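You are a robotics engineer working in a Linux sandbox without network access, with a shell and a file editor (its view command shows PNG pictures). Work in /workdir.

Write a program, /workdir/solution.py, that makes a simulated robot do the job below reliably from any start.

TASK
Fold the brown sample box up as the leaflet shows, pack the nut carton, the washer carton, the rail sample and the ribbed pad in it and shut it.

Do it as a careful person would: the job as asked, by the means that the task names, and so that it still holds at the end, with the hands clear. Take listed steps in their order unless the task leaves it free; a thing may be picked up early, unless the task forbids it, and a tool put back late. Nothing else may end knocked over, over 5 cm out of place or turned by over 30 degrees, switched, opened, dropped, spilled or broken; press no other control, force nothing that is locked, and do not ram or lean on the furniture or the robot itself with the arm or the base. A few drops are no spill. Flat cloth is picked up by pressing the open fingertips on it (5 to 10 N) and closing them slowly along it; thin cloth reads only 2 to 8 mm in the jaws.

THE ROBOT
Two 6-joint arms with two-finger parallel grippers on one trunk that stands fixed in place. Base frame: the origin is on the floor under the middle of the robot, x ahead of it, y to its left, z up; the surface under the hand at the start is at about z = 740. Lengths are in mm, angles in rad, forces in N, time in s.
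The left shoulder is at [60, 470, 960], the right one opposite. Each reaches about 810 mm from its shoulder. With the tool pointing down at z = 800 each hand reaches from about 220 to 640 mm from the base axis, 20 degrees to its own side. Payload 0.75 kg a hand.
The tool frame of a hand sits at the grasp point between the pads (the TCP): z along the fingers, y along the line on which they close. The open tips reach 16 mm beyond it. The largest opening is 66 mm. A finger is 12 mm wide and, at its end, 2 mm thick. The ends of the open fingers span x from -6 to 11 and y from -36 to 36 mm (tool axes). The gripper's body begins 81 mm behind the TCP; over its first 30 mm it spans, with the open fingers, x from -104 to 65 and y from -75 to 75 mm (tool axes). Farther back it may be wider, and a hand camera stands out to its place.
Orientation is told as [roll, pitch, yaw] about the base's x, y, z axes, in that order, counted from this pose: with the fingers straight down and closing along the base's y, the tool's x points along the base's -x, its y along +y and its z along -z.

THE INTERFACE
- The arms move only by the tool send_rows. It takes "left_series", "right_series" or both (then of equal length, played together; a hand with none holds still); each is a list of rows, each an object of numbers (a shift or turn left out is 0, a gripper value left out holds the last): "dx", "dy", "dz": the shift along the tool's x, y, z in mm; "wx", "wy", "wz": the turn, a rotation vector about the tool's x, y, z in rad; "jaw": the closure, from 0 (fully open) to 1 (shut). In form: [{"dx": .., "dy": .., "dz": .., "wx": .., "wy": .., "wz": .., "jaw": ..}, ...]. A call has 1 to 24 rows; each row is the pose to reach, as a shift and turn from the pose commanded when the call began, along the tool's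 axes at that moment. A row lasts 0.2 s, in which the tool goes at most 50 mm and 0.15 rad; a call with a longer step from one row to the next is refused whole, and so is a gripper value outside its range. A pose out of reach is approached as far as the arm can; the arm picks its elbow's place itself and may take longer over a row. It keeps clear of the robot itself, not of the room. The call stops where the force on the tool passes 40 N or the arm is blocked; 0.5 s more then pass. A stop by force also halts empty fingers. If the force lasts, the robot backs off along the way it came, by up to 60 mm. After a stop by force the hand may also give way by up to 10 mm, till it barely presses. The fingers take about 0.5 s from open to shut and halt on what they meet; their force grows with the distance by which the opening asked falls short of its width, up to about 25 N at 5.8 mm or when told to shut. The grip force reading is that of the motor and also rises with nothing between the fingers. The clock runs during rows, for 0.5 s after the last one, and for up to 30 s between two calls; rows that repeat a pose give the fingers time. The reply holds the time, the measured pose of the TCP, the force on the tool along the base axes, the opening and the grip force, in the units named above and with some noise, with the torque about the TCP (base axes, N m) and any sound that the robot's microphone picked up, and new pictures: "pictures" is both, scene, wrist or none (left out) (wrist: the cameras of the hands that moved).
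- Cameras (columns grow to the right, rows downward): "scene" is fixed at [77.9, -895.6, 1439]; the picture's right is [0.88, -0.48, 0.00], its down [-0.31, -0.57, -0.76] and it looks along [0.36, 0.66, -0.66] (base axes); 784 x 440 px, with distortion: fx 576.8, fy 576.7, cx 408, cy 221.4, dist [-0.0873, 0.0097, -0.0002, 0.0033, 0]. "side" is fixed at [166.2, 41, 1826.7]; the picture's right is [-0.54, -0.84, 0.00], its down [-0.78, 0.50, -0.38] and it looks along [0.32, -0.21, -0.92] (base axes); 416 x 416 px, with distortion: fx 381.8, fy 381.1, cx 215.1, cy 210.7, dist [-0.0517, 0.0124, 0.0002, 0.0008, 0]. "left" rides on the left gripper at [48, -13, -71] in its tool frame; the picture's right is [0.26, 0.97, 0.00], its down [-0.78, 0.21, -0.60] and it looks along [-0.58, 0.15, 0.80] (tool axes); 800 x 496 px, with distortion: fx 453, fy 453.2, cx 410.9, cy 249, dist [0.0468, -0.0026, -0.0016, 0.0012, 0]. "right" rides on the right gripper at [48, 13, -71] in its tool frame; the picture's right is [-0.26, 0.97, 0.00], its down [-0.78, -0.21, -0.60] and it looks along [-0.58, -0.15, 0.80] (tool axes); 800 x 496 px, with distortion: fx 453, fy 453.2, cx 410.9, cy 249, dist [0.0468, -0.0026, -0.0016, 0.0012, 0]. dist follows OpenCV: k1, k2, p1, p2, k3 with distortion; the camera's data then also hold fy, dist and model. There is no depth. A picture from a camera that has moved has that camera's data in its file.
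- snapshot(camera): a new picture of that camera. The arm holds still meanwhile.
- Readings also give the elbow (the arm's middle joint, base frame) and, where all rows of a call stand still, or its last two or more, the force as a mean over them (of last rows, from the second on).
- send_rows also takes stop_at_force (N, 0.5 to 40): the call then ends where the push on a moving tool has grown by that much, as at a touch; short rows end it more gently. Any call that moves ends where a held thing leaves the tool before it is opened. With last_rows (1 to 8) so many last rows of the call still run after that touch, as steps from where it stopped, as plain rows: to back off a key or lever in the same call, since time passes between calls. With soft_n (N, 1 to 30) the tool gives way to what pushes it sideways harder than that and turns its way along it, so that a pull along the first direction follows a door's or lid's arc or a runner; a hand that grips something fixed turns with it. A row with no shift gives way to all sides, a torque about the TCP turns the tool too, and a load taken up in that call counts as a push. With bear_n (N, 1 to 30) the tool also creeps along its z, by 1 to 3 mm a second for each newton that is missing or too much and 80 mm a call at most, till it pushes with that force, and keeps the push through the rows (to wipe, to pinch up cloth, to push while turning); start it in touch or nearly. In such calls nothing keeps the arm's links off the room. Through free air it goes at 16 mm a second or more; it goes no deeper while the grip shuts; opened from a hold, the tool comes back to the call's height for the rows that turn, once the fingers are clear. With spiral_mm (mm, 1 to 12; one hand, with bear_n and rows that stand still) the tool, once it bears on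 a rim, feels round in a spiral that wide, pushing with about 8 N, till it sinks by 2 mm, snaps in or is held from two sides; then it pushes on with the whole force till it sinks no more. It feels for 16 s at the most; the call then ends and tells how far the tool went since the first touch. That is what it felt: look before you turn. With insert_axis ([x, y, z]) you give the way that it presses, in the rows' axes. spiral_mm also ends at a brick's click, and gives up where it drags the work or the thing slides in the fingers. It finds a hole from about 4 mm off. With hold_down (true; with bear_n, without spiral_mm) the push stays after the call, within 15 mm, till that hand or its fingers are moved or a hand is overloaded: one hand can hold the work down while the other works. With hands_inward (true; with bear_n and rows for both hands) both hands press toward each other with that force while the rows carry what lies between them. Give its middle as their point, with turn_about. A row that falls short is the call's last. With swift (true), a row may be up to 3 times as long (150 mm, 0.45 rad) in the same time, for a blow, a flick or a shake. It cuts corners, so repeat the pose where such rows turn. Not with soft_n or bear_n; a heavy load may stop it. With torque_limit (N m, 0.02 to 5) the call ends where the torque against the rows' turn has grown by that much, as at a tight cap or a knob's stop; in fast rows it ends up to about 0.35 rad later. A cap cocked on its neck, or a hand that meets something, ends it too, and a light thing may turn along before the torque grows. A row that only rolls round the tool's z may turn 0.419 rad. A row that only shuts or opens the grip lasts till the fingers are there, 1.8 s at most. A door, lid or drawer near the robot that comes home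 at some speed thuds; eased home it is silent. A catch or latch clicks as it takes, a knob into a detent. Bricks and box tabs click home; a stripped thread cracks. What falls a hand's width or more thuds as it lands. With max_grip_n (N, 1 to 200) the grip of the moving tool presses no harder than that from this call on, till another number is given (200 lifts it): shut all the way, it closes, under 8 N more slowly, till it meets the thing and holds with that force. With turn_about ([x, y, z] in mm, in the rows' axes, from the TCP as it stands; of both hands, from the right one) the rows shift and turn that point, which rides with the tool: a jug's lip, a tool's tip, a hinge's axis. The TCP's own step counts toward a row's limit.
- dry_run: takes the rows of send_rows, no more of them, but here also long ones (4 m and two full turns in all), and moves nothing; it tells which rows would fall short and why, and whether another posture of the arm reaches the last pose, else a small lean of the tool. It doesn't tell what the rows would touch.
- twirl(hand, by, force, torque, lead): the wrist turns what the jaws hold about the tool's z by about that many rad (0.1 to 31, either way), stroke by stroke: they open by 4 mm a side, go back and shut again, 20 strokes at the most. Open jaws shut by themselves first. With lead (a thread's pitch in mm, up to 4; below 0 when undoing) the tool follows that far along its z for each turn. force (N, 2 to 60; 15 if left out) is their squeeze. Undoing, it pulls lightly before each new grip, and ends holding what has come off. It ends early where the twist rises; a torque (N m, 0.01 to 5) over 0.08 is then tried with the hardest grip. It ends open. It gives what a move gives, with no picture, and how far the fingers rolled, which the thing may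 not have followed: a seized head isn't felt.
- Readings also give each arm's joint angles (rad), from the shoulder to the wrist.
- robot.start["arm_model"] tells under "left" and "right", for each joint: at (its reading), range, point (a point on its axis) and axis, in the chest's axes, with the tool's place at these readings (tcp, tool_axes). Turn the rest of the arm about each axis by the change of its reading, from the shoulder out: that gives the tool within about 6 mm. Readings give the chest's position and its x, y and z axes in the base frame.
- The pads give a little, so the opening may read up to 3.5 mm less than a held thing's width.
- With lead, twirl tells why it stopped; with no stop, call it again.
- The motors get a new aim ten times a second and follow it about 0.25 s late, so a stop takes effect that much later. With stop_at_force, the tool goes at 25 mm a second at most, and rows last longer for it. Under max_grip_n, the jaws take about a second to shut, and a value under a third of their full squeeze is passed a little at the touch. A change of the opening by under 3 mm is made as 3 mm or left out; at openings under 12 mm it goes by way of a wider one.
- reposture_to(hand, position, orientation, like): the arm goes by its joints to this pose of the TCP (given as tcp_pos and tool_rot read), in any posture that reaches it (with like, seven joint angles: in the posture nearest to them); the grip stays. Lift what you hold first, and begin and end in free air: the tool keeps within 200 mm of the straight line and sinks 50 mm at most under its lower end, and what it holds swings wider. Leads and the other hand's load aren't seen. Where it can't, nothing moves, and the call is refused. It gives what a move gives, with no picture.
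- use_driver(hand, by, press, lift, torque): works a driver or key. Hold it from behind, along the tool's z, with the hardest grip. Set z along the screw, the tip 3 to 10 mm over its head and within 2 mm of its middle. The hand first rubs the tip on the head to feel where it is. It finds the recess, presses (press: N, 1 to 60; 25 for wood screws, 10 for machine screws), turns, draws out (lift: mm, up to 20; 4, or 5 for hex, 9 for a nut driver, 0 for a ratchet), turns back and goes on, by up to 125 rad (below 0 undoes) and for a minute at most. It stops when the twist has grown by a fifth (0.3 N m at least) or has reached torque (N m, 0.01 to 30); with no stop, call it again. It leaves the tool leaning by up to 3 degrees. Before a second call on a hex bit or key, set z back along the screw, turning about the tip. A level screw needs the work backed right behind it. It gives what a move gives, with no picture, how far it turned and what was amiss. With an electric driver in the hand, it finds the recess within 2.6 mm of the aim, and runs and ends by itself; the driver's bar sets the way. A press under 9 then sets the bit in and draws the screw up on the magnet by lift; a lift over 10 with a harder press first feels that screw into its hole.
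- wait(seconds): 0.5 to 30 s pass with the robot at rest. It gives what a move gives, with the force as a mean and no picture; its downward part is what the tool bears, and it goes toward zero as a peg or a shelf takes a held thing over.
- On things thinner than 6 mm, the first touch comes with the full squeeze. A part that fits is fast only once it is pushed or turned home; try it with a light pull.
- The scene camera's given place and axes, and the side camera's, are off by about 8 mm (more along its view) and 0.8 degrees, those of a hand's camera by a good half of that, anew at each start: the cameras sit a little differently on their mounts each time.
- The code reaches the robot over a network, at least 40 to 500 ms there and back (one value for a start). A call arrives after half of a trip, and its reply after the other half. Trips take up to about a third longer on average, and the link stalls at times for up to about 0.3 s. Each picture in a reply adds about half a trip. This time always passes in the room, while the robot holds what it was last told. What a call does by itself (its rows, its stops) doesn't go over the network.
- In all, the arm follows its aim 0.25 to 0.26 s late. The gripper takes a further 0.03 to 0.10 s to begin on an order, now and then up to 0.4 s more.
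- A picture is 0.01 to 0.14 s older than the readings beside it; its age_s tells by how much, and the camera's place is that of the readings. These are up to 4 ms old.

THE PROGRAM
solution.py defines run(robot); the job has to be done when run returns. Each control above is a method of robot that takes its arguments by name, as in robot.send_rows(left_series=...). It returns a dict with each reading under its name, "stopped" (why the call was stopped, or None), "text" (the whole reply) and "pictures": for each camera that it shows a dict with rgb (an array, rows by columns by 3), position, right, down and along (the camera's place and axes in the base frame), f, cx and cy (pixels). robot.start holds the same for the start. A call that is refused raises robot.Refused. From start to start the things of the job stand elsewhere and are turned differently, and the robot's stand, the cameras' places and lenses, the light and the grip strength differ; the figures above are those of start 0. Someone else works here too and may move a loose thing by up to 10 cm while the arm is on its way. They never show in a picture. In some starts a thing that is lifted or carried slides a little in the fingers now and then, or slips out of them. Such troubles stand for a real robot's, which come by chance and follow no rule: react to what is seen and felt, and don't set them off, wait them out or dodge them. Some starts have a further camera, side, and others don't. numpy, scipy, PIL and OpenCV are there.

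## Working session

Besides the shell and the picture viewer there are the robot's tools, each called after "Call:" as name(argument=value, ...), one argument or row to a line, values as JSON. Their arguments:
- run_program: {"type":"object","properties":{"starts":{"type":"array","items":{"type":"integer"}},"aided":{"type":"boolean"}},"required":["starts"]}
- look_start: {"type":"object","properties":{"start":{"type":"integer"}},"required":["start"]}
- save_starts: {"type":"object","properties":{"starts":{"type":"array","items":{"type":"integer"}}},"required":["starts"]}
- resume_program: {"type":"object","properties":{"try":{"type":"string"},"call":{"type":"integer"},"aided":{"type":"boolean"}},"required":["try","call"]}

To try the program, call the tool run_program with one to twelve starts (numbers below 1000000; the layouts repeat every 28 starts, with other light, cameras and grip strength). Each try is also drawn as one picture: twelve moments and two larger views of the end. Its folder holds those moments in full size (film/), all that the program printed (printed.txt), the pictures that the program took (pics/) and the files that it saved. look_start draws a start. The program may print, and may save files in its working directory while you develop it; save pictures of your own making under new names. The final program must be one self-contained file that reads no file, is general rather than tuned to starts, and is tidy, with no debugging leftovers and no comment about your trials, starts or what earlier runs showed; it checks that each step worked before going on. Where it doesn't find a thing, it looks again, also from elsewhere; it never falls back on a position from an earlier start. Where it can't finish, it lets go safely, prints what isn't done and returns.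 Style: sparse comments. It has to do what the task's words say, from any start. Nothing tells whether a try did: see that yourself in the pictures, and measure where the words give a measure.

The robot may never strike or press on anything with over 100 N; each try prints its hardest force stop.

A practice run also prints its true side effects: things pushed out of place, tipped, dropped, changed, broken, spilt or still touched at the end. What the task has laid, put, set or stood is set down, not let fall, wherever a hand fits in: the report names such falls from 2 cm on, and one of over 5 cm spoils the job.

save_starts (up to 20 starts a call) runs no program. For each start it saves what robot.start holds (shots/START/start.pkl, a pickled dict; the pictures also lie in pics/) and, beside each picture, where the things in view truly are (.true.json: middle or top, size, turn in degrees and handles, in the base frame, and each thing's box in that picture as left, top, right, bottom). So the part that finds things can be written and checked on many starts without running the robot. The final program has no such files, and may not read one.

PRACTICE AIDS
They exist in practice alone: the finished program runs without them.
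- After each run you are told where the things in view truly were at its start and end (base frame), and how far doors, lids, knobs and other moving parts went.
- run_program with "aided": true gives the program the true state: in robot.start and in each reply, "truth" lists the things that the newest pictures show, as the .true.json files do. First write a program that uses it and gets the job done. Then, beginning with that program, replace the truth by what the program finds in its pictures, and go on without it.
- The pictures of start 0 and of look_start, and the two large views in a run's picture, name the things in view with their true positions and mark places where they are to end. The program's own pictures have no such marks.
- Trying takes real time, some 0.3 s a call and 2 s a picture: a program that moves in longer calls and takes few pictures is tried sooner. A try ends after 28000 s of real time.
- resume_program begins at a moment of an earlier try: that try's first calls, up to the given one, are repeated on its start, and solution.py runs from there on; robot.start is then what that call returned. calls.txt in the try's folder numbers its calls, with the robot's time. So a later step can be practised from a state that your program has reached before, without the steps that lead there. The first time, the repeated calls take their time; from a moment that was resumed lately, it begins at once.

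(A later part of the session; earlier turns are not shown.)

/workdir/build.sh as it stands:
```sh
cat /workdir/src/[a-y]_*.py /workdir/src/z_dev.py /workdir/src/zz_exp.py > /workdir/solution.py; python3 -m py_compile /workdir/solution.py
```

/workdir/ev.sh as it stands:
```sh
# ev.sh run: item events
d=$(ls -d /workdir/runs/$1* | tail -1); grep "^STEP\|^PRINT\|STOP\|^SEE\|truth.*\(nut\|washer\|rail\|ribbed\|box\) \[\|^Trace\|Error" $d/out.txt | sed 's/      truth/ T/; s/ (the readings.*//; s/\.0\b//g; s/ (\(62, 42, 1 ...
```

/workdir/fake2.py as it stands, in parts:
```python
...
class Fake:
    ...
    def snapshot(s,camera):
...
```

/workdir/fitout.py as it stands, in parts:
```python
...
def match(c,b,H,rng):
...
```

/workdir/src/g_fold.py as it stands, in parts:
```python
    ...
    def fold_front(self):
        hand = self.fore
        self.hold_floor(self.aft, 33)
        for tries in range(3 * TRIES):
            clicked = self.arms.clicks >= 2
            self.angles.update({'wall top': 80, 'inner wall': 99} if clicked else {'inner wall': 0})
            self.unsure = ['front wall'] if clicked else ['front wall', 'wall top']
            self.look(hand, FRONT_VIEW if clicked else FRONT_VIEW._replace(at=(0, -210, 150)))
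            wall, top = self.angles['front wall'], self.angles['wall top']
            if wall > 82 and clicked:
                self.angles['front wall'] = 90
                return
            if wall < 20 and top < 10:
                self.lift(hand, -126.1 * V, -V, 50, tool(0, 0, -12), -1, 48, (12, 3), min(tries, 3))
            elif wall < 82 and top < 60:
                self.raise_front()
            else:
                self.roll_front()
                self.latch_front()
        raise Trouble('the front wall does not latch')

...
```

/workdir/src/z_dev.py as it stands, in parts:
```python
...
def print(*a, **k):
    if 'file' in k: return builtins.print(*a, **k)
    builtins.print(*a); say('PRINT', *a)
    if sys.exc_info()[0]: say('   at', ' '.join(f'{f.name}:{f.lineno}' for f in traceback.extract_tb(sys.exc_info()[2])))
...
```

View /workdir/v/m.png

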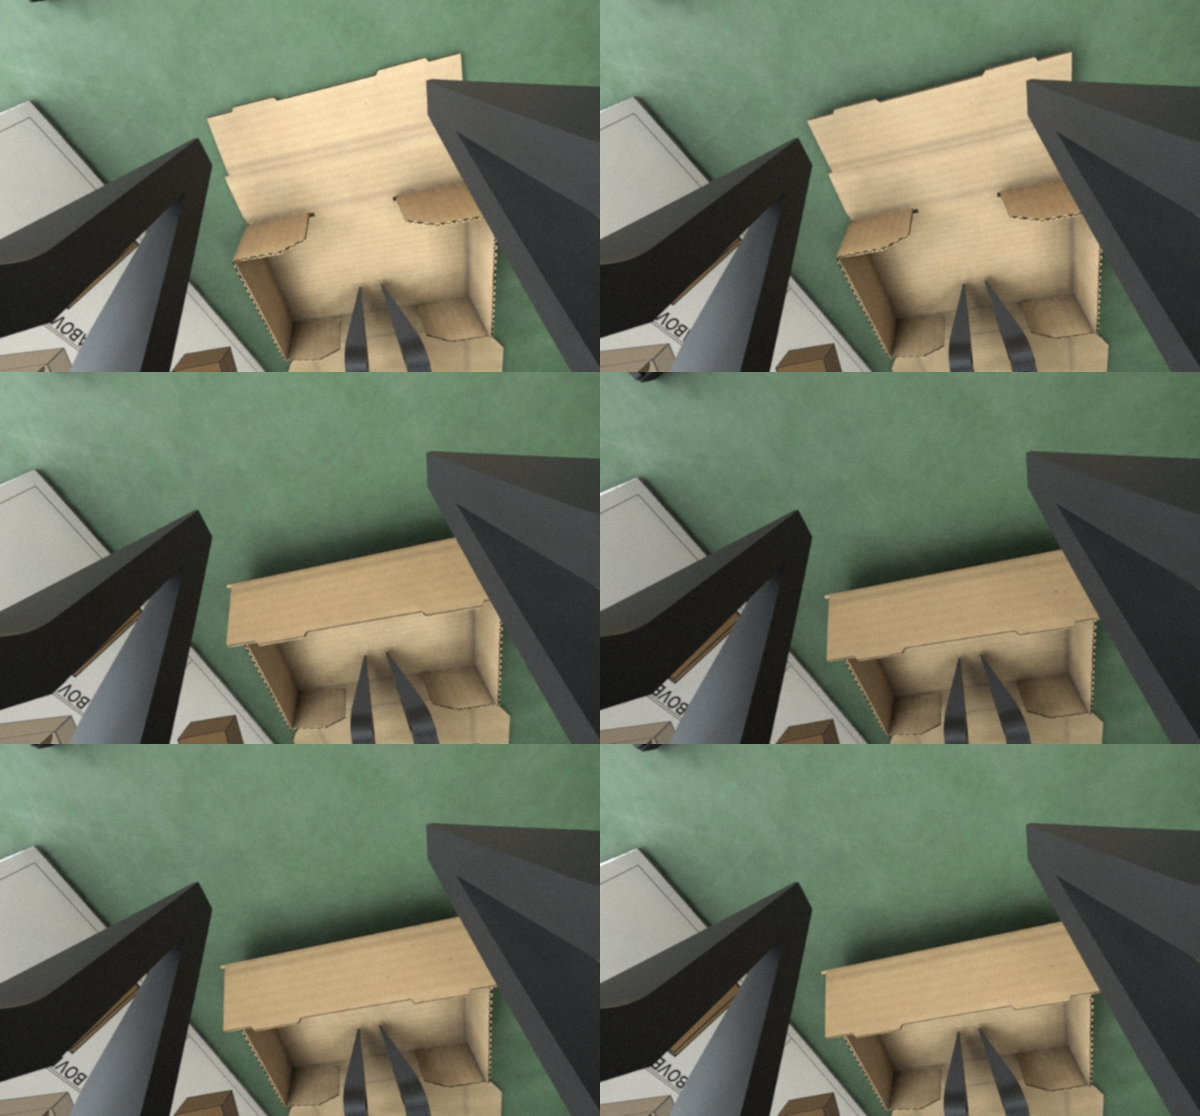

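```bash
cd /workdir && for d in runs/05[0-9]* runs/06*; do [ -f $d/out.txt ] && echo "$(basename $d | sed 's/_start/:/') $(grep '^LOOK.*front wall=[^ ]*?' $d/out.txt | sed 's/.*front wall=\([-0-9/]*\)?\( wall top=\([-0-9/]*\)?\)\?.*/\1,\3/' | grep -v '^0/-\?0,0/-\?0$' | tr '\n' ' ')"; done | grep ',' | cut -c1-150
```

```text
051:11 68/52, 68/52, 
051:20 63/52, 61/52, 
051:21 88/90, 
051:6 89/90, 
052:11 0/0,1/-0 0/0,21/3 0/0,21/3 44/46,69/6 53/52,97/33 52/52,99/34 52/52,96/34 52/52,97/34 52/52,97/34 52/52,97/34 52/52,94/34 52/52,94/34 52/52,97/
054:11 0/0,1/-0 0/0,14/11 49/50,66/56 104/90, 
055:20 0/0,1/-0 0/0,10/10 47/48,60/54 102/90, 
056:118 0/0,11/10 52/52,68/57 92/90, 
056:123 0/0,14/12 52/52,68/57 106/90, 
056:131 0/0,1/-0 0/0,15/12 66/51,61/57 91/90, 
056:132 0/0,2/2 0/0,7/7 0/0,9/8 0/0,10/9 51/51,67/57 90/90, 
057:112 0/0,1/-0 0/1,0/-1 0/0,22/21 52/52,62/57 108/90, 
057:113 0/0,8/7 0/0,14/13 50/49,68/57 108/90, 
057:114 0/0,1/-0 0/0,12/12 62/52,64/57 90/90, 
057:130 0/0,2/0 0/0,18/16 49/50,66/57 106/90, 
057:138 0/0,1/-0 0/0,17/15 109/52,-40/56 87/90, 
060:112 0/0,1/-0 0/0,4/4 0/0,11/10 49/49,74/57 106/90, 
060:116 0/0,0/1 0/2,10/5 0/5,16/6 51/52,72/57 90/90, 
060:117 0/0,17/14 52/52,67/57 110/90, 
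060:119 0/0,-0/-0 0/1,19/15 64/51,61/57 90/90, 
060:120 0/0,2/-0 0/0,18/7 106/49,-44/56 90/90, 
060:137 0/1,17/12 64/52,61/57 89/90, 
061:149 0/0,1/0 0/0,19/15 62/52,60/57 52/52,65/58 88/90, 
061:150 0/0,14/13 55/52,70/57 89/90, 
061:152 0/0,1/-0 0/1,1/-1 0/1,20/16 49/49,69/57 91/90, 
061:153 0/0,1/0 0/1,20/15 51/49,69/57 89/90, 
061:154 0/0,1/-0 0/0,13/12 62/51,64/57 89/90, 
061:155 0/0,1/-0 0/0,7/6 0/0,14/13 64/51,66/57 90/90, 
064:156 0/0,2/0 0/0,12/10 50/50,69/57 89/90, 
064:157 0/0,1/0 0/0,15/13 58/52,63/57 89/90, 
064:161 0/0,1/-0 0/0,16/11 63/52,63/58 89/90, 
064:162 0/0,19/15 51/51,69/57 89/90, 
064:163 0/0,17/12 64/50,62/57 90/90, 
064:164 0/0,13/12 58/51,65/57 90/90, 
064:167 0/0,1/-0 0/0,16/12 51/52,68/57 89/90, 
067:201 0/0,13/10 56/49,63/56 90/90, 
067:203 0/0,1/-0 0/0,15/13 53/52,66/57 89/90, 
```

```bash
cd /workdir && for d in runs/06*; do [ -f $d/out.txt ] && echo "$(basename $d | sed 's/_start/:/') $(grep '^LOOK.*back wall=[^ ]*?' $d/out.txt | sed 's/.*back wall=\([-0-9/]*\)?\( lid=\([-0-9/]*\)?\)\?.*/\1,\3/' | tr '\n' ' ')"; done | grep ',' | cut -c1-120 | paste - - ; awk '{printf "%s:%s:%s ", $1,$2,substr($4,1,2)}' runs/066_start203/calls.txt | cut -c1-1700; echo; ls runs/066_start203/pics/*.png | head -40 | xargs -n1 basename | tr '\n' ' '
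```

```text
060:112 37/36,0/16 88/88,96/95 	060:116 37/36,0/15 88/88,94/95 
060:117 38/37,0/16 88/88,94/93 	060:119 38/37,0/16 89/89,92/94 
060:120 33/36,5/15 88/88,94/94 	060:137 33/36,6/15 89/88,90/94 
061:149 33/36,4/15 88/88,92/94 	061:150 38/36,0/16 32/35,8/1 37/35,0/1 35/35,8/1 
061:152 38/36,0/16 90/89,92/93 	061:153 34/36,5/16 41/36,0/2 90/88,90/93 
061:154 39/37,0/16 39/35,0/2 36/35,0/2 38/35,0/2 	061:155 36/36,0/15 88/88,92/94 
063:150 36/35,0/1 88/88,94/95 	064:156 38/36,0/16 88/88,94/94 
064:157 33/36,5/15 89/89,92/93 	064:161 38/37,0/15 88/88,94/94 
064:162 39/37,0/16 89/89,92/94 	064:163 37/36,0/15 89/88,94/94 
064:164 33/36,5/16 88/88,94/94 	064:167 38/36,0/17 90/89,92/93 
065:156 30/36,92/0 0/34,101/0 	067:201 37/36,0/16 88/88,94/94 
067:203 33/36,5/16 88/88,94/94 	
1:1.2:se 2:2.3:se 3:5.6:se 4:5.8:sn 5:6.1:sn 6:10.1:se 7:10.3:sn 8:10.6:sn 9:12.4:se 10:12.6:sn 11:12.9:sn 12:15.1:se 13:15.3:sn 14:15.6:sn 15:19.8:se 16:19.9:sn 17:20.3:sn 18:23.3:se 19:23.4:sn 20:23.7:sn 21:30.5:se 22:36.0:se 23:38.9:se 24:39.1:sn 25:40.9:se 26:41.1:sn 27:44.6:se 28:47.1:se 29:48.5:se 30:50.2:se 31:51.5:se 32:52.8:se 33:54.5:se 34:57.2:se 35:59.5:se 36:60.4:se 37:62.3:se 38:62.5:sn 39:64.3:se 40:64.5:sn 41:66.8:se 42:67.7:se 43:71.6:se 44:71.8:sn 45:73.7:se 46:73.9:sn 47:77.3:se 48:79.8:se 49:81.5:se 50:83.0:se 51:84.1:se 52:85.4:se 53:87.1:se 54:89.2:se 55:91.7:se 56:93.4:se 57:95.3:se 58:95.4:sn 59:97.3:se 60:97.5:sn 61:99.7:se 62:100.8:se 63:101.9:se 64:105.4:se 65:107.4:se 66:108.9:se 67:110.5:se 68:111.7:wa 69:112.6:se 70:114.5:se 71:116.2:se 72:117.1:se 73:118.9:se 74:120.6:se 75:121.8:se 76:122.9:se 77:124.7:se 78:126.6:se 79:127.8:se 80:130.9:se 81:133.4:se 82:135.1:se 83:136.8:se 84:138.3:se 85:138.5:sn 86:138.8:sn 87:141.5:se 88:142.6:se 89:144.7:se 90:146.6:se 91:147.7:se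 92:150.8:se 93:152.8:se 94:154.5:se 95:156.2:se 96:157.9:se 97:158.1:sn 98:158.4:sn 99:161.3:se 100:162.4:se 101:163.5:se 102:163.7:sn 103:163.9:sn 104:166.1:se 105:166.3:sn 106:166.6:sn 107:170.6:se 108:170.8:sn 109:171.1:sn 110:174.9:se 111:175.0:sn 112:175.3:sn 113:179.5:se 114:180.6:se 115:186.1:se 116:187.4:se 117:190.5:se 118:192.5:se 119:194.0:se 120:195.1:se 121:195.2:sn 122:198.5:se 123:200.2:se 124:201.7:se 125:207.2:se 126:208.9:se 127:210.2:se 128:212.5:se 129:212.6:sn 130:215.3:se 131:218.6:se 132:222.1:se 133:237.7:wa 134:240.9:se 135:243.0:se 136:243.2:sn 137:246.9:se 138:248.6:se 139:250.4:se 140:255.9:se 141:257.6:se 142:258.9:se 143:261.2:se 144:261.3:sn 14

000_left.png 000_right.png 000_scene.png 000_side.png 005_left.png 006_right.png 008_left.png 009_right.png 012_left.png 013_right.png 015_left.png 016_right.png 019_left.png 020_right.png 022_left.png 023_right.png 029_left.png 031_left.png 047_left.png 049_left.png 054_right.png 057_right.png 072_right.png 075_right.png 105_left.png 106_right.png 119_left.png 120_right.png 125_left.png 126_right.png 128_left.png 129_right.png 132_left.png 133_right.png 135_left.png 136_right.png 147_right.png 157_right.png 165_right.png 174_right.png 
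```

```bash
cd /workdir && cat > t25.py <<'EOF'
# forces felt in the calls of a named function
import sys,pickle,glob,re,numpy as np
fn=sys.argv[1]
for pre in sys.argv[2:]:
  for d in sorted(glob.glob('/workdir/runs/'+pre+'*')):
    try: L=pickle.load(open(d+'/log.pkl','rb'))['log']
    except Exception: continue
    o=[]
    for l in open(d+'/out.txt'):
        m=re.match(r'#(\d+) (\w+):(\d+)',l)
        if m and re.fullmatch(fn,m[2]):
            r=L[int(m[1])-1]
            if r: 
                f=[np.array(r[h+'_ft_force']) for h in('left','right')]
                if max(np.linalg.norm(x) for x in f)>float(__import__('os').environ.get('T',0)): o.append(f"{m[1]}{m[2][0]}:"+'/'.join(f'{np.linalg.norm(x):.0f}' for x in f))
    print(d[-12:],' '.join(o)[:260])
EOF
python3 t25.py 'drag|bear_down' 067 064; grep -n "drag:\|bear_down" runs/067_start203/out.txt | head -7 | cut -c1-200
```

```text
067_start201 64d:3/3 65d:5/9 66b:12/13 67d:20/15 68d:8/7 94b:21/7 150b:9/26 176b:25/5 216b:8/24 269b:5/21 371b:5/14
067_start203 71d:5/4 72d:6/5 73b:15/10 74d:16/18 75d:9/8 101b:22/8 157b:10/22 183b:21/6 235b:4/22 288b:5/22 389b:9/14
064_start156 65d:4/4 66d:6/10 67b:14/14 68d:22/10 69d:7/8 77d:4/4 78d:11/8 79b:14/17 80d:17/11 81d:9/8 107b:21/7 163b:9/22 189b:23/3 233b:6/21 286b:4/22 387b:8/12
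064_start157 69d:4/4 70d:5/9 71b:14/15 72d:20/10 73d:9/8 81d:5/5 82d:7/7 83b:18/13 84d:19/12 85d:8/8 93d:4/4 94d:9/7 95b:15/16 96d:12/11 97d:10/10 123b:23/6 179b:8/22 205b:23/5 250b:6/19 312b:4/19 414b:7/14
064_start161 50d:4/4 51d:4/20 52b:15/16 53d:21/15 54d:11/11 62d:5/4 63d:8/19 64b:16/13 65d:19/10 66d:8/9 129b:22/8 185b:9/24 211b:24/5 251b:7/25 304b:6/24 406b:7/13
064_start162 24d:5/5 25d:8/13 26b:14/14 27d:21/11 28d:9/10 54b:21/9 110b:9/22 136b:24/5 182b:4/20 235b:4/23 344b:7/15
064_start163 71d:4/3 72d:8/12 73b:14/17 74d:19/10 75d:6/7 83d:5/4 84d:8/9 85b:15/12 86d:18/11 87d:8/8 95d:5/4 96d:6/6 97b:16/18 98d:10/12 99d:8/10 125b:20/6 181b:11/21 207b:21/6 260b:6/21 313b:4/24 419b:7/14
064_start164 104b:19/4 160b:5/19 186b:21/4 230b:5/21 283b:4/19 385b:8/15
064_start167 24d:4/3 25d:16/12 26b:17/16 27d:12/15 28d:10/9 54b:24/5 110b:6/22 136b:20/5 181b:8/19 234b:5/21 357b:8/13
79:#71 drag:1298 t=116.8 r [ 350. -311.   13.] lag [-0.2  0.8 -0.1] w9.5 | l [348.  86.  14.] lag [-1.6 -2.4  1.2] w9.1
80:#72 drag:1299 t=118.7 r [ 350. -311.    3.] lag [-1.2  0.  -2. ] w9.5 | l [348.  86.   4.] lag [-1.9 -0.5 -1.4] w9.1
82:#73 bear_down:926 t=120.2 r [ 350. -311.    3.] lag [-1.1 -0.1 -2.1] w9.5 | l [348.  86.   4.] lag [-1.8 -0.5 -1.8] w9.1
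84:#74 drag:1302 t=123.3 r [ 381. -196.    3.] lag [ 0.  -1.8 -2.6] w9.5 | l [436. 198.   4.] lag [ 2.2  6.5 -2.5] w9.1
85:#75 drag:1304 t=126.0 r [ 381. -196.   18.] lag [ 2.9  1.6 -0.5] w9.5 | l [436. 198.  19.] lag [ 1.1 -2.6  2.5] w9.1
102:#101 bear_down:926 t=166.2 l [402. -29.   5.] lag [-1.  -0.9 -0.7] w19.8
178:#157 bear_down:926 t=335.4 r [400. -73.   5.] lag [ 1.3  0.3 -0.1] w20.1
```

```bash
cd /workdir && cat > solution.py <<'EOF'
def run(robot):
    s = robot.start
    for k in s:
        if any(t in k for t in ('tcp_pos', 'tool_rot', 'force', 'joint', 'width', 'stopped')): print(k, s[k])
    for c in ('right', 'scene'):
        r = robot.snapshot(camera=c)
        t = r['truth']; t = t['things'] if isinstance(t, dict) else t
        print(c, [(x['name'][-12:], x['centre'], x.get('yaw')) for x in t if 'now' not in x])
EOF
```

```text
(no output)
```

Call:
resume_program(
  try="066_start203",
  call=67,
  aided=true,
)

```text
start 203: the program crashed; ended at 111 s after 1 calls; force stops 1, the hardest at 40 N; side effects: sb box inner is still touched; picture: runs/068_start203/film.png
truly, at the start (base frame, mm): brown sample box middle [346.0, -161.0, 741.0], turned 0.0 degrees; nut carton middle [545.0, 228.0, 749.0], turned -160.0 degrees; brown sample box inside top [346.0, -159.0, 743.0], turned 0.0 degrees; washer carton middle [404.0, 347.0, 749.0], turned -89.0 degrees; rail sample middle [376.0, -385.0, 750.0], turned -83.0 degrees; ribbed pad middle [545.0, -321.0, 749.0], turned -179.0 degrees; brown sample box lid middle [347.0, 35.0, 741.0], turned to 0.0 degrees (shut 90.0, open 0.0); brown sample box lid flap middle [347.0, 126.0, 741.0], turned to 0.0 degrees (shut 90.0, open 0.0); brown sample box front wall middle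 [346.0, -262.0, 741.0], turned to -0.0 degrees (shut 90.0, open 0.0); brown sample box left lid wing middle [237.0, 39.0, 741.0], turned to 0.0 degrees (shut 90.0, open 0.0); brown sample box right lid wing middle [457.0, 38.0, 741.0], turned to 0.0 degrees (shut 90.0, open 0.0); brown sample box wall top middle [346.0, -289.0, 741.0], turned to -0.0 degrees (shut 90.0, open 0.0); brown sample box right front ear middle [466.0, -264.0, 741.0], turned to -0.0 degrees (shut 90.0, open 0.0); brown sample box back wall middle [346.0, -60.0, 741.0], turned to -0.0 degrees (shut 90.0, open 0.0); brown sample box right side middle [467.0, -161.0, 741.0], turned to 0.0 degrees (shut 90.0, open 0.0); brown sample box inner wall middle [346.0, -316.0, 741.0], turned to 0.0 degrees (shut 90.0, open 0.0)
truly, at the end (base frame, mm): brown sample box middle [358.0, -139.0, 741.0], turned -2.0 degrees; nut carton middle [589.0, 281.0, 749.0], turned -160.0 degrees; brown sample box inside top [358.0, -138.0, 743.0], turned -2.0 degrees; washer carton middle [404.0, 347.0, 749.0], turned -89.0 degrees; rail sample middle [370.0, -428.0, 750.0], turned -84.0 degrees; ribbed pad middle [545.0, -321.0, 749.0], turned -179.0 degrees; brown sample box inner wall middle [351.0, -294.0, 741.0], turned to 0.0 degrees (shut 90.0, open 0.0); brown sample box wall top middle [352.0, -268.0, 742.0], turned to -0.0 degrees (shut 90.0, open 0.0); brown sample box lid flap middle [370.0, 148.0, 742.0], turned to 0.3 degrees (shut 90.0, open 0.0); brown sample box lid middle [366.0, 57.0, 741.0], turned to 0.0 degrees (shut 90.0, open 0.0); brown sample box front wall middle [353.0, -240.0, 742.0], turned to -0.0 degrees (shut 90.0, open 0.0); brown sample box left lid wing middle [256.0, 64.0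, 742.0], turned to 0.2 degrees (shut 90.0, open 0.0); brown sample box left front ear middle [233.0, -237.0, 742.0], turned to 0.1 degrees (shut 90.0, open 0.0); brown sample box right lid wing middle [476.0, 55.0, 742.0], turned to 0.3 degrees (shut 90.0, open 0.0); brown sample box right front ear middle [474.0, -247.0, 742.0], turned to 0.1 degrees (shut 90.0, open 0.0); brown sample box back wall middle [362.0, -39.0, 741.0], turned to 0.0 degrees (shut 90.0, open 0.0)
truly, parts that move: brown sample box lid turns from 90 (shut) to 0 (open) degrees: 0 at the start, 0 to 0 on the way, 0 at the end; brown sample box lid flap turns from 90 (shut) to 0 (open) degrees: 0 at the start, 0 to 0.3 on the way, 0.3 at the end; brown sample box front wall turns from 90 (shut) to 0 (open) degrees: -0 at the start, -0 to -0 on the way, -0 at the end; brown sample box left lid wing turns from 90 (shut) to 0 (open) degrees: 0 at the start, 0 to 0.2 on the way, 0.2 at the end; brown sample box right lid wing turns from 90 (shut) to 0 (open) degrees: 0 at the start, 0 to 0.3 on the way, 0.3 at the end; brown sample box wall top turns from 90 (shut) to 0 (open) degrees: -0 at the start, -0 to -0 on the way, -0 at the end; brown sample box right front ear turns from 90 (shut) to 0 (open) degrees: -0 at the start, -0 to 0.1 on the way, 0.1 at the end; brown sample box back wall turns from 90 (shut) to 0 (open) degrees: -0 at the start, -0 to -0 on the way, 0 at the end
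stopped stopped in row 5 (right hand): the force on the tool passed its limit at 40 N (the readings are from after the stop); the commanded pose is now the measured one
left_tcp_pos [362.1, 109.2, 760.2]
left_tool_rot [-0.002, 0.246, 1.435]
left_ft_force [-6.6, 5.7, 1.6]
left_gripper_width 9.1
left_grip_force 0.1
left_joint angles [0.792, 0.637, 0.0, 1.717, 0.319, 0.658, 1.984]
right_tcp_pos [346.6, -295.9, 759.1]
right_tool_rot [0.03, -0.072, 1.407]
right_ft_force [2.3, 1.5, -2.1]
right_gripper_width 9.5
right_grip_force 0.3
right_joint angles [0.503, 0.401, 0.0, 2.182, 0.143, 0.543, -1.03]
left joints allow a turn about the tool's z of [5.061, -1.047]
right joints allow a turn about the tool's z of [4.014, -1.92]
stopped in row 5 (right hand) the force on the tool passed its limit at 40 N (the readings are from after the stop); the commanded pose is now the measured one
Traceback (most recent call last):
  File "solution.py", line 8, in run
    print(c, [(x['name'][-12:], x['centre'], x.get('yaw')) for x in t if 'now' not in x])
                                ~^^^^^^^^^^
KeyError: 'centre'
```

```bash
cd /workdir && sed -i 's/elif wall < 82 and top < 60:/elif wall < 82 and top < 38:/' src/g_fold.py && grep -n "top < 38" src/g_fold.py && sh ev.sh 065_start156 130 | head -40; grep -n "^LOOK\|^PRINT\|   at " runs/065_start156/out.txt | cut -c1-200; ls runs/065_start156/pics/*.png | xargs -n1 basename | tr '\n' ' '
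```

```text
160:            elif wall < 82 and top < 38:
 T box [412, -36, 741] -7/0, nut [366, 350, 749] -80/0, washer [575, 296, 749] 98/0, rail [304, -340, 750] -142/0, ribbed [540, -3
STEP 7 pack the nut 303
SEE 308 nut [373.4 345.9] 99 2.91 [366, 350, 749] -80
SEE 310 nut [373.1 345.3] 99 2.95 [366, 350, 749] -80
 T nut [363, 350, 750] -81/0
 T nut [363, 350, 787] -80/0
 T nut [453, 116, 966] -97/1, right back ear=90, left back ear=90
 T box [412, -26, 784] -8/34, nut [453, 111, 752] -98/0, right side=89
PRINT pack the nut: dropped
PRINT pack the nut: the box is not where it was
SEE 339 nut False [453, 111, 752] -98
SEE 341 nut False [453, 111, 752] -98
SEE 365 nut False [453, 111, 752] -98
SEE 367 nut False [453, 111, 752] -98
SEE 369 nut False [453, 111, 752] -98
SEE 393 nut False [453, 111, 752] -98
SEE 395 nut False [453, 111, 752] -98
SEE 397 nut False [453, 111, 752] -98
SEE 421 nut False [453, 111, 752] -98
SEE 423 nut False [453, 111, 752] -98
SEE 425 nut False [453, 111, 752] -98
SEE 449 nut False [453, 111, 752] -98
SEE 451 nut False [453, 111, 752] -98
SEE 453 nut False [453, 111, 752] -98
SEE 477 nut False [453, 111, 752] -98
SEE 479 nut False [453, 111, 752] -98
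SEE 481 nut False [453, 111, 752] -98
SEE 505 nut False [453, 111, 752] -98
SEE 507 nut False [453, 111, 752] -98
SEE 509 nut False [453, 111, 752] -98
SEE 533 nut False [453, 111, 752] -98
SEE 535 nut False [453, 111, 752] -98
SEE 537 nut False [453, 111, 752] -98
SEE 561 nut False [453, 111, 752] -98
SEE 563 nut False [453, 111, 752] -98
SEE 565 nut False [453, 111, 752] -98
PRINT pack the nut: the nut could not be approached
SEE 598 nut False [453, 111, 752] -98
SEE 600 nut False [453, 111, 752] -98
SEE 602 nut False [453, 111, 752] -98
18:PRINT pack the nut carton: dropped
19:   at attempt:1627 pack:1260 put_in:1252 bad:1772
29:PRINT pack the nut carton: the box is not where it was
30:   at attempt:1627 pack:1257 wrapper:1744 look:1009
37:LOOK 336 [416.5  27.1] -8.3 back wall=30/36? lid=92/0?
172:PRINT pack the nut carton: the nut carton could not be approached
173:   at attempt:1627 pack:1260 put_in:1244 approach:1084
180:LOOK 595 [419.7   3.8] -9.1 back wall=0/34? lid=101/0?
301:PRINT pack the nut carton: the nut carton could not be approached
302:   at attempt:1627 pack:1260 put_in:1244 approach:1084
307:PRINT Not done pack the nut carton
353_right.png 358_left.png 360_left.png 374_right.png 376_right.png 378_right.png 385_right.png 387_right.png 390_left.png 392_left.png 398_left.png 399_right.png 401_left.png 402_right.png 404_left.png 405_right.png 407_left.png 408_right.png 410_left.png 411_right.png 413_left.png 414_right.png 417_left.png 419_left.png 422_left.png 427_left.png 428_right.png 430_left.png 431_right.png 433_left.png 434_right.png 436_left.png 437_right.png 439_left.png 440_right.png 442_left.png 443_right.png 446_left.png 448_left.png 451_left.png 456_left.png 457_right.png 459_left.png 460_right.png 462_left.png 463_right.png 465_left.png 466_right.png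 468_left.png 469_right.png 471_left.png 472_right.png 475_left.png 477_left.png 479_left.png 485_left.png 486_right.png 488_left.png 489_right.png 491_left.png 492_right.png 494_left.png 495_right.png 497_left.png 498_right.png 500_left.png 501_right.png 504_left.png 506_left.png 508_left.png 514_left.png 515_right.png 517_left.png 518_right.png 520_left.png 521_right.png 523_left.png 524_right.png 526_left.png 527_right.png 529_left.png 530_right.png 533_left.png 535_left.png 537_left.png 542_left.png 543_right.png 546_left.png 547_right.png 549_left.png 550_right.png 552_left.png 553_right.png 555_left.png 556_right.png 558_left.png 559_right.png 562_left.png 564_left.png 566_left.png 571_left.png 572_right.png 574_left.png 575_right.png 577_left.png 578_right.png 580_left.png 581_right.png 584_left.png 585_right.png 587_left.png 588_right.png 591_left.png 593_left.png 595_left.png 600_left.png 601_right.png 603_left.png 604_right.png 606_left.png 607_right.png 609_left.png 610_right.png 612_left.png 613_right.png 615_left.png 616_right.png 619_left.png 622_left.png 624_left.png 629_left.png 630_right.png 632_left.png 633_right.png 635_left.png 636_right.png 638_left.png 639_right.png 641_left.png 642_right.png 644_left.png 645_right.png 652_right.png 654_right.png 657_left.png 660_left.png 662_left.png 667_left.png 668_right.png 670_left.png 671_right.png 673_left.png 674_right.png 676_left.png 677_right.png 679_left.png 680_right.png 682_left.png 683_right.png 686_left.png 688_left.png 690_left.png 695_left.png 696_right.png 698_left.png 699_right.png 702_left.png 703_right.png 705_left.png 706_right.png 708_left.png 709_right.png 711_left.png 712_right.png 715_left.png 717_left.png 719_left.png 724_left.png 725_right.png 727_left.png 728_right.png 730_left.png 731_right.png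 733_left.png 734_right.png 736_left.png 737_right.png 739_left.png 740_right.png 743_left.png 746_left.png 748_left.png 753_left.png 754_right.png 756_left.png 757_right.png 759_left.png 760_right.png 762_left.png 763_right.png 765_left.png 766_right.png 768_left.png 769_right.png 772_left.png 774_left.png 776_left.png 781_left.png 782_right.png 784_left.png 785_right.png 787_left.png 788_right.png 790_left.png 791_right.png 794_left.png 795_right.png 797_left.png 798_right.png 801_left.png 803_left.png 805_left.png 810_left.png 811_right.png 813_left.png 814_right.png 816_left.png 817_right.png 819_left.png 820_right.png 822_left.png 823_right.png 825_left.png 826_right.png 829_left.png 831_left.png 833_left.png 838_left.png 840_right.png 842_left.png 843_right.png 845_left.png 846_right.png 848_left.png 849_right.png 851_left.png 852_right.png 854_left.png 855_right.png 858_left.png 860_left.png 862_left.png 867_left.png 868_right.png 870_left.png 871_right.png 873_left.png 874_right.png 876_left.png 877_right.png 879_left.png 880_right.png 882_left.png 883_right.png 
```

```bash
cd /workdir && sh build.sh
```

```text
(no output)
```

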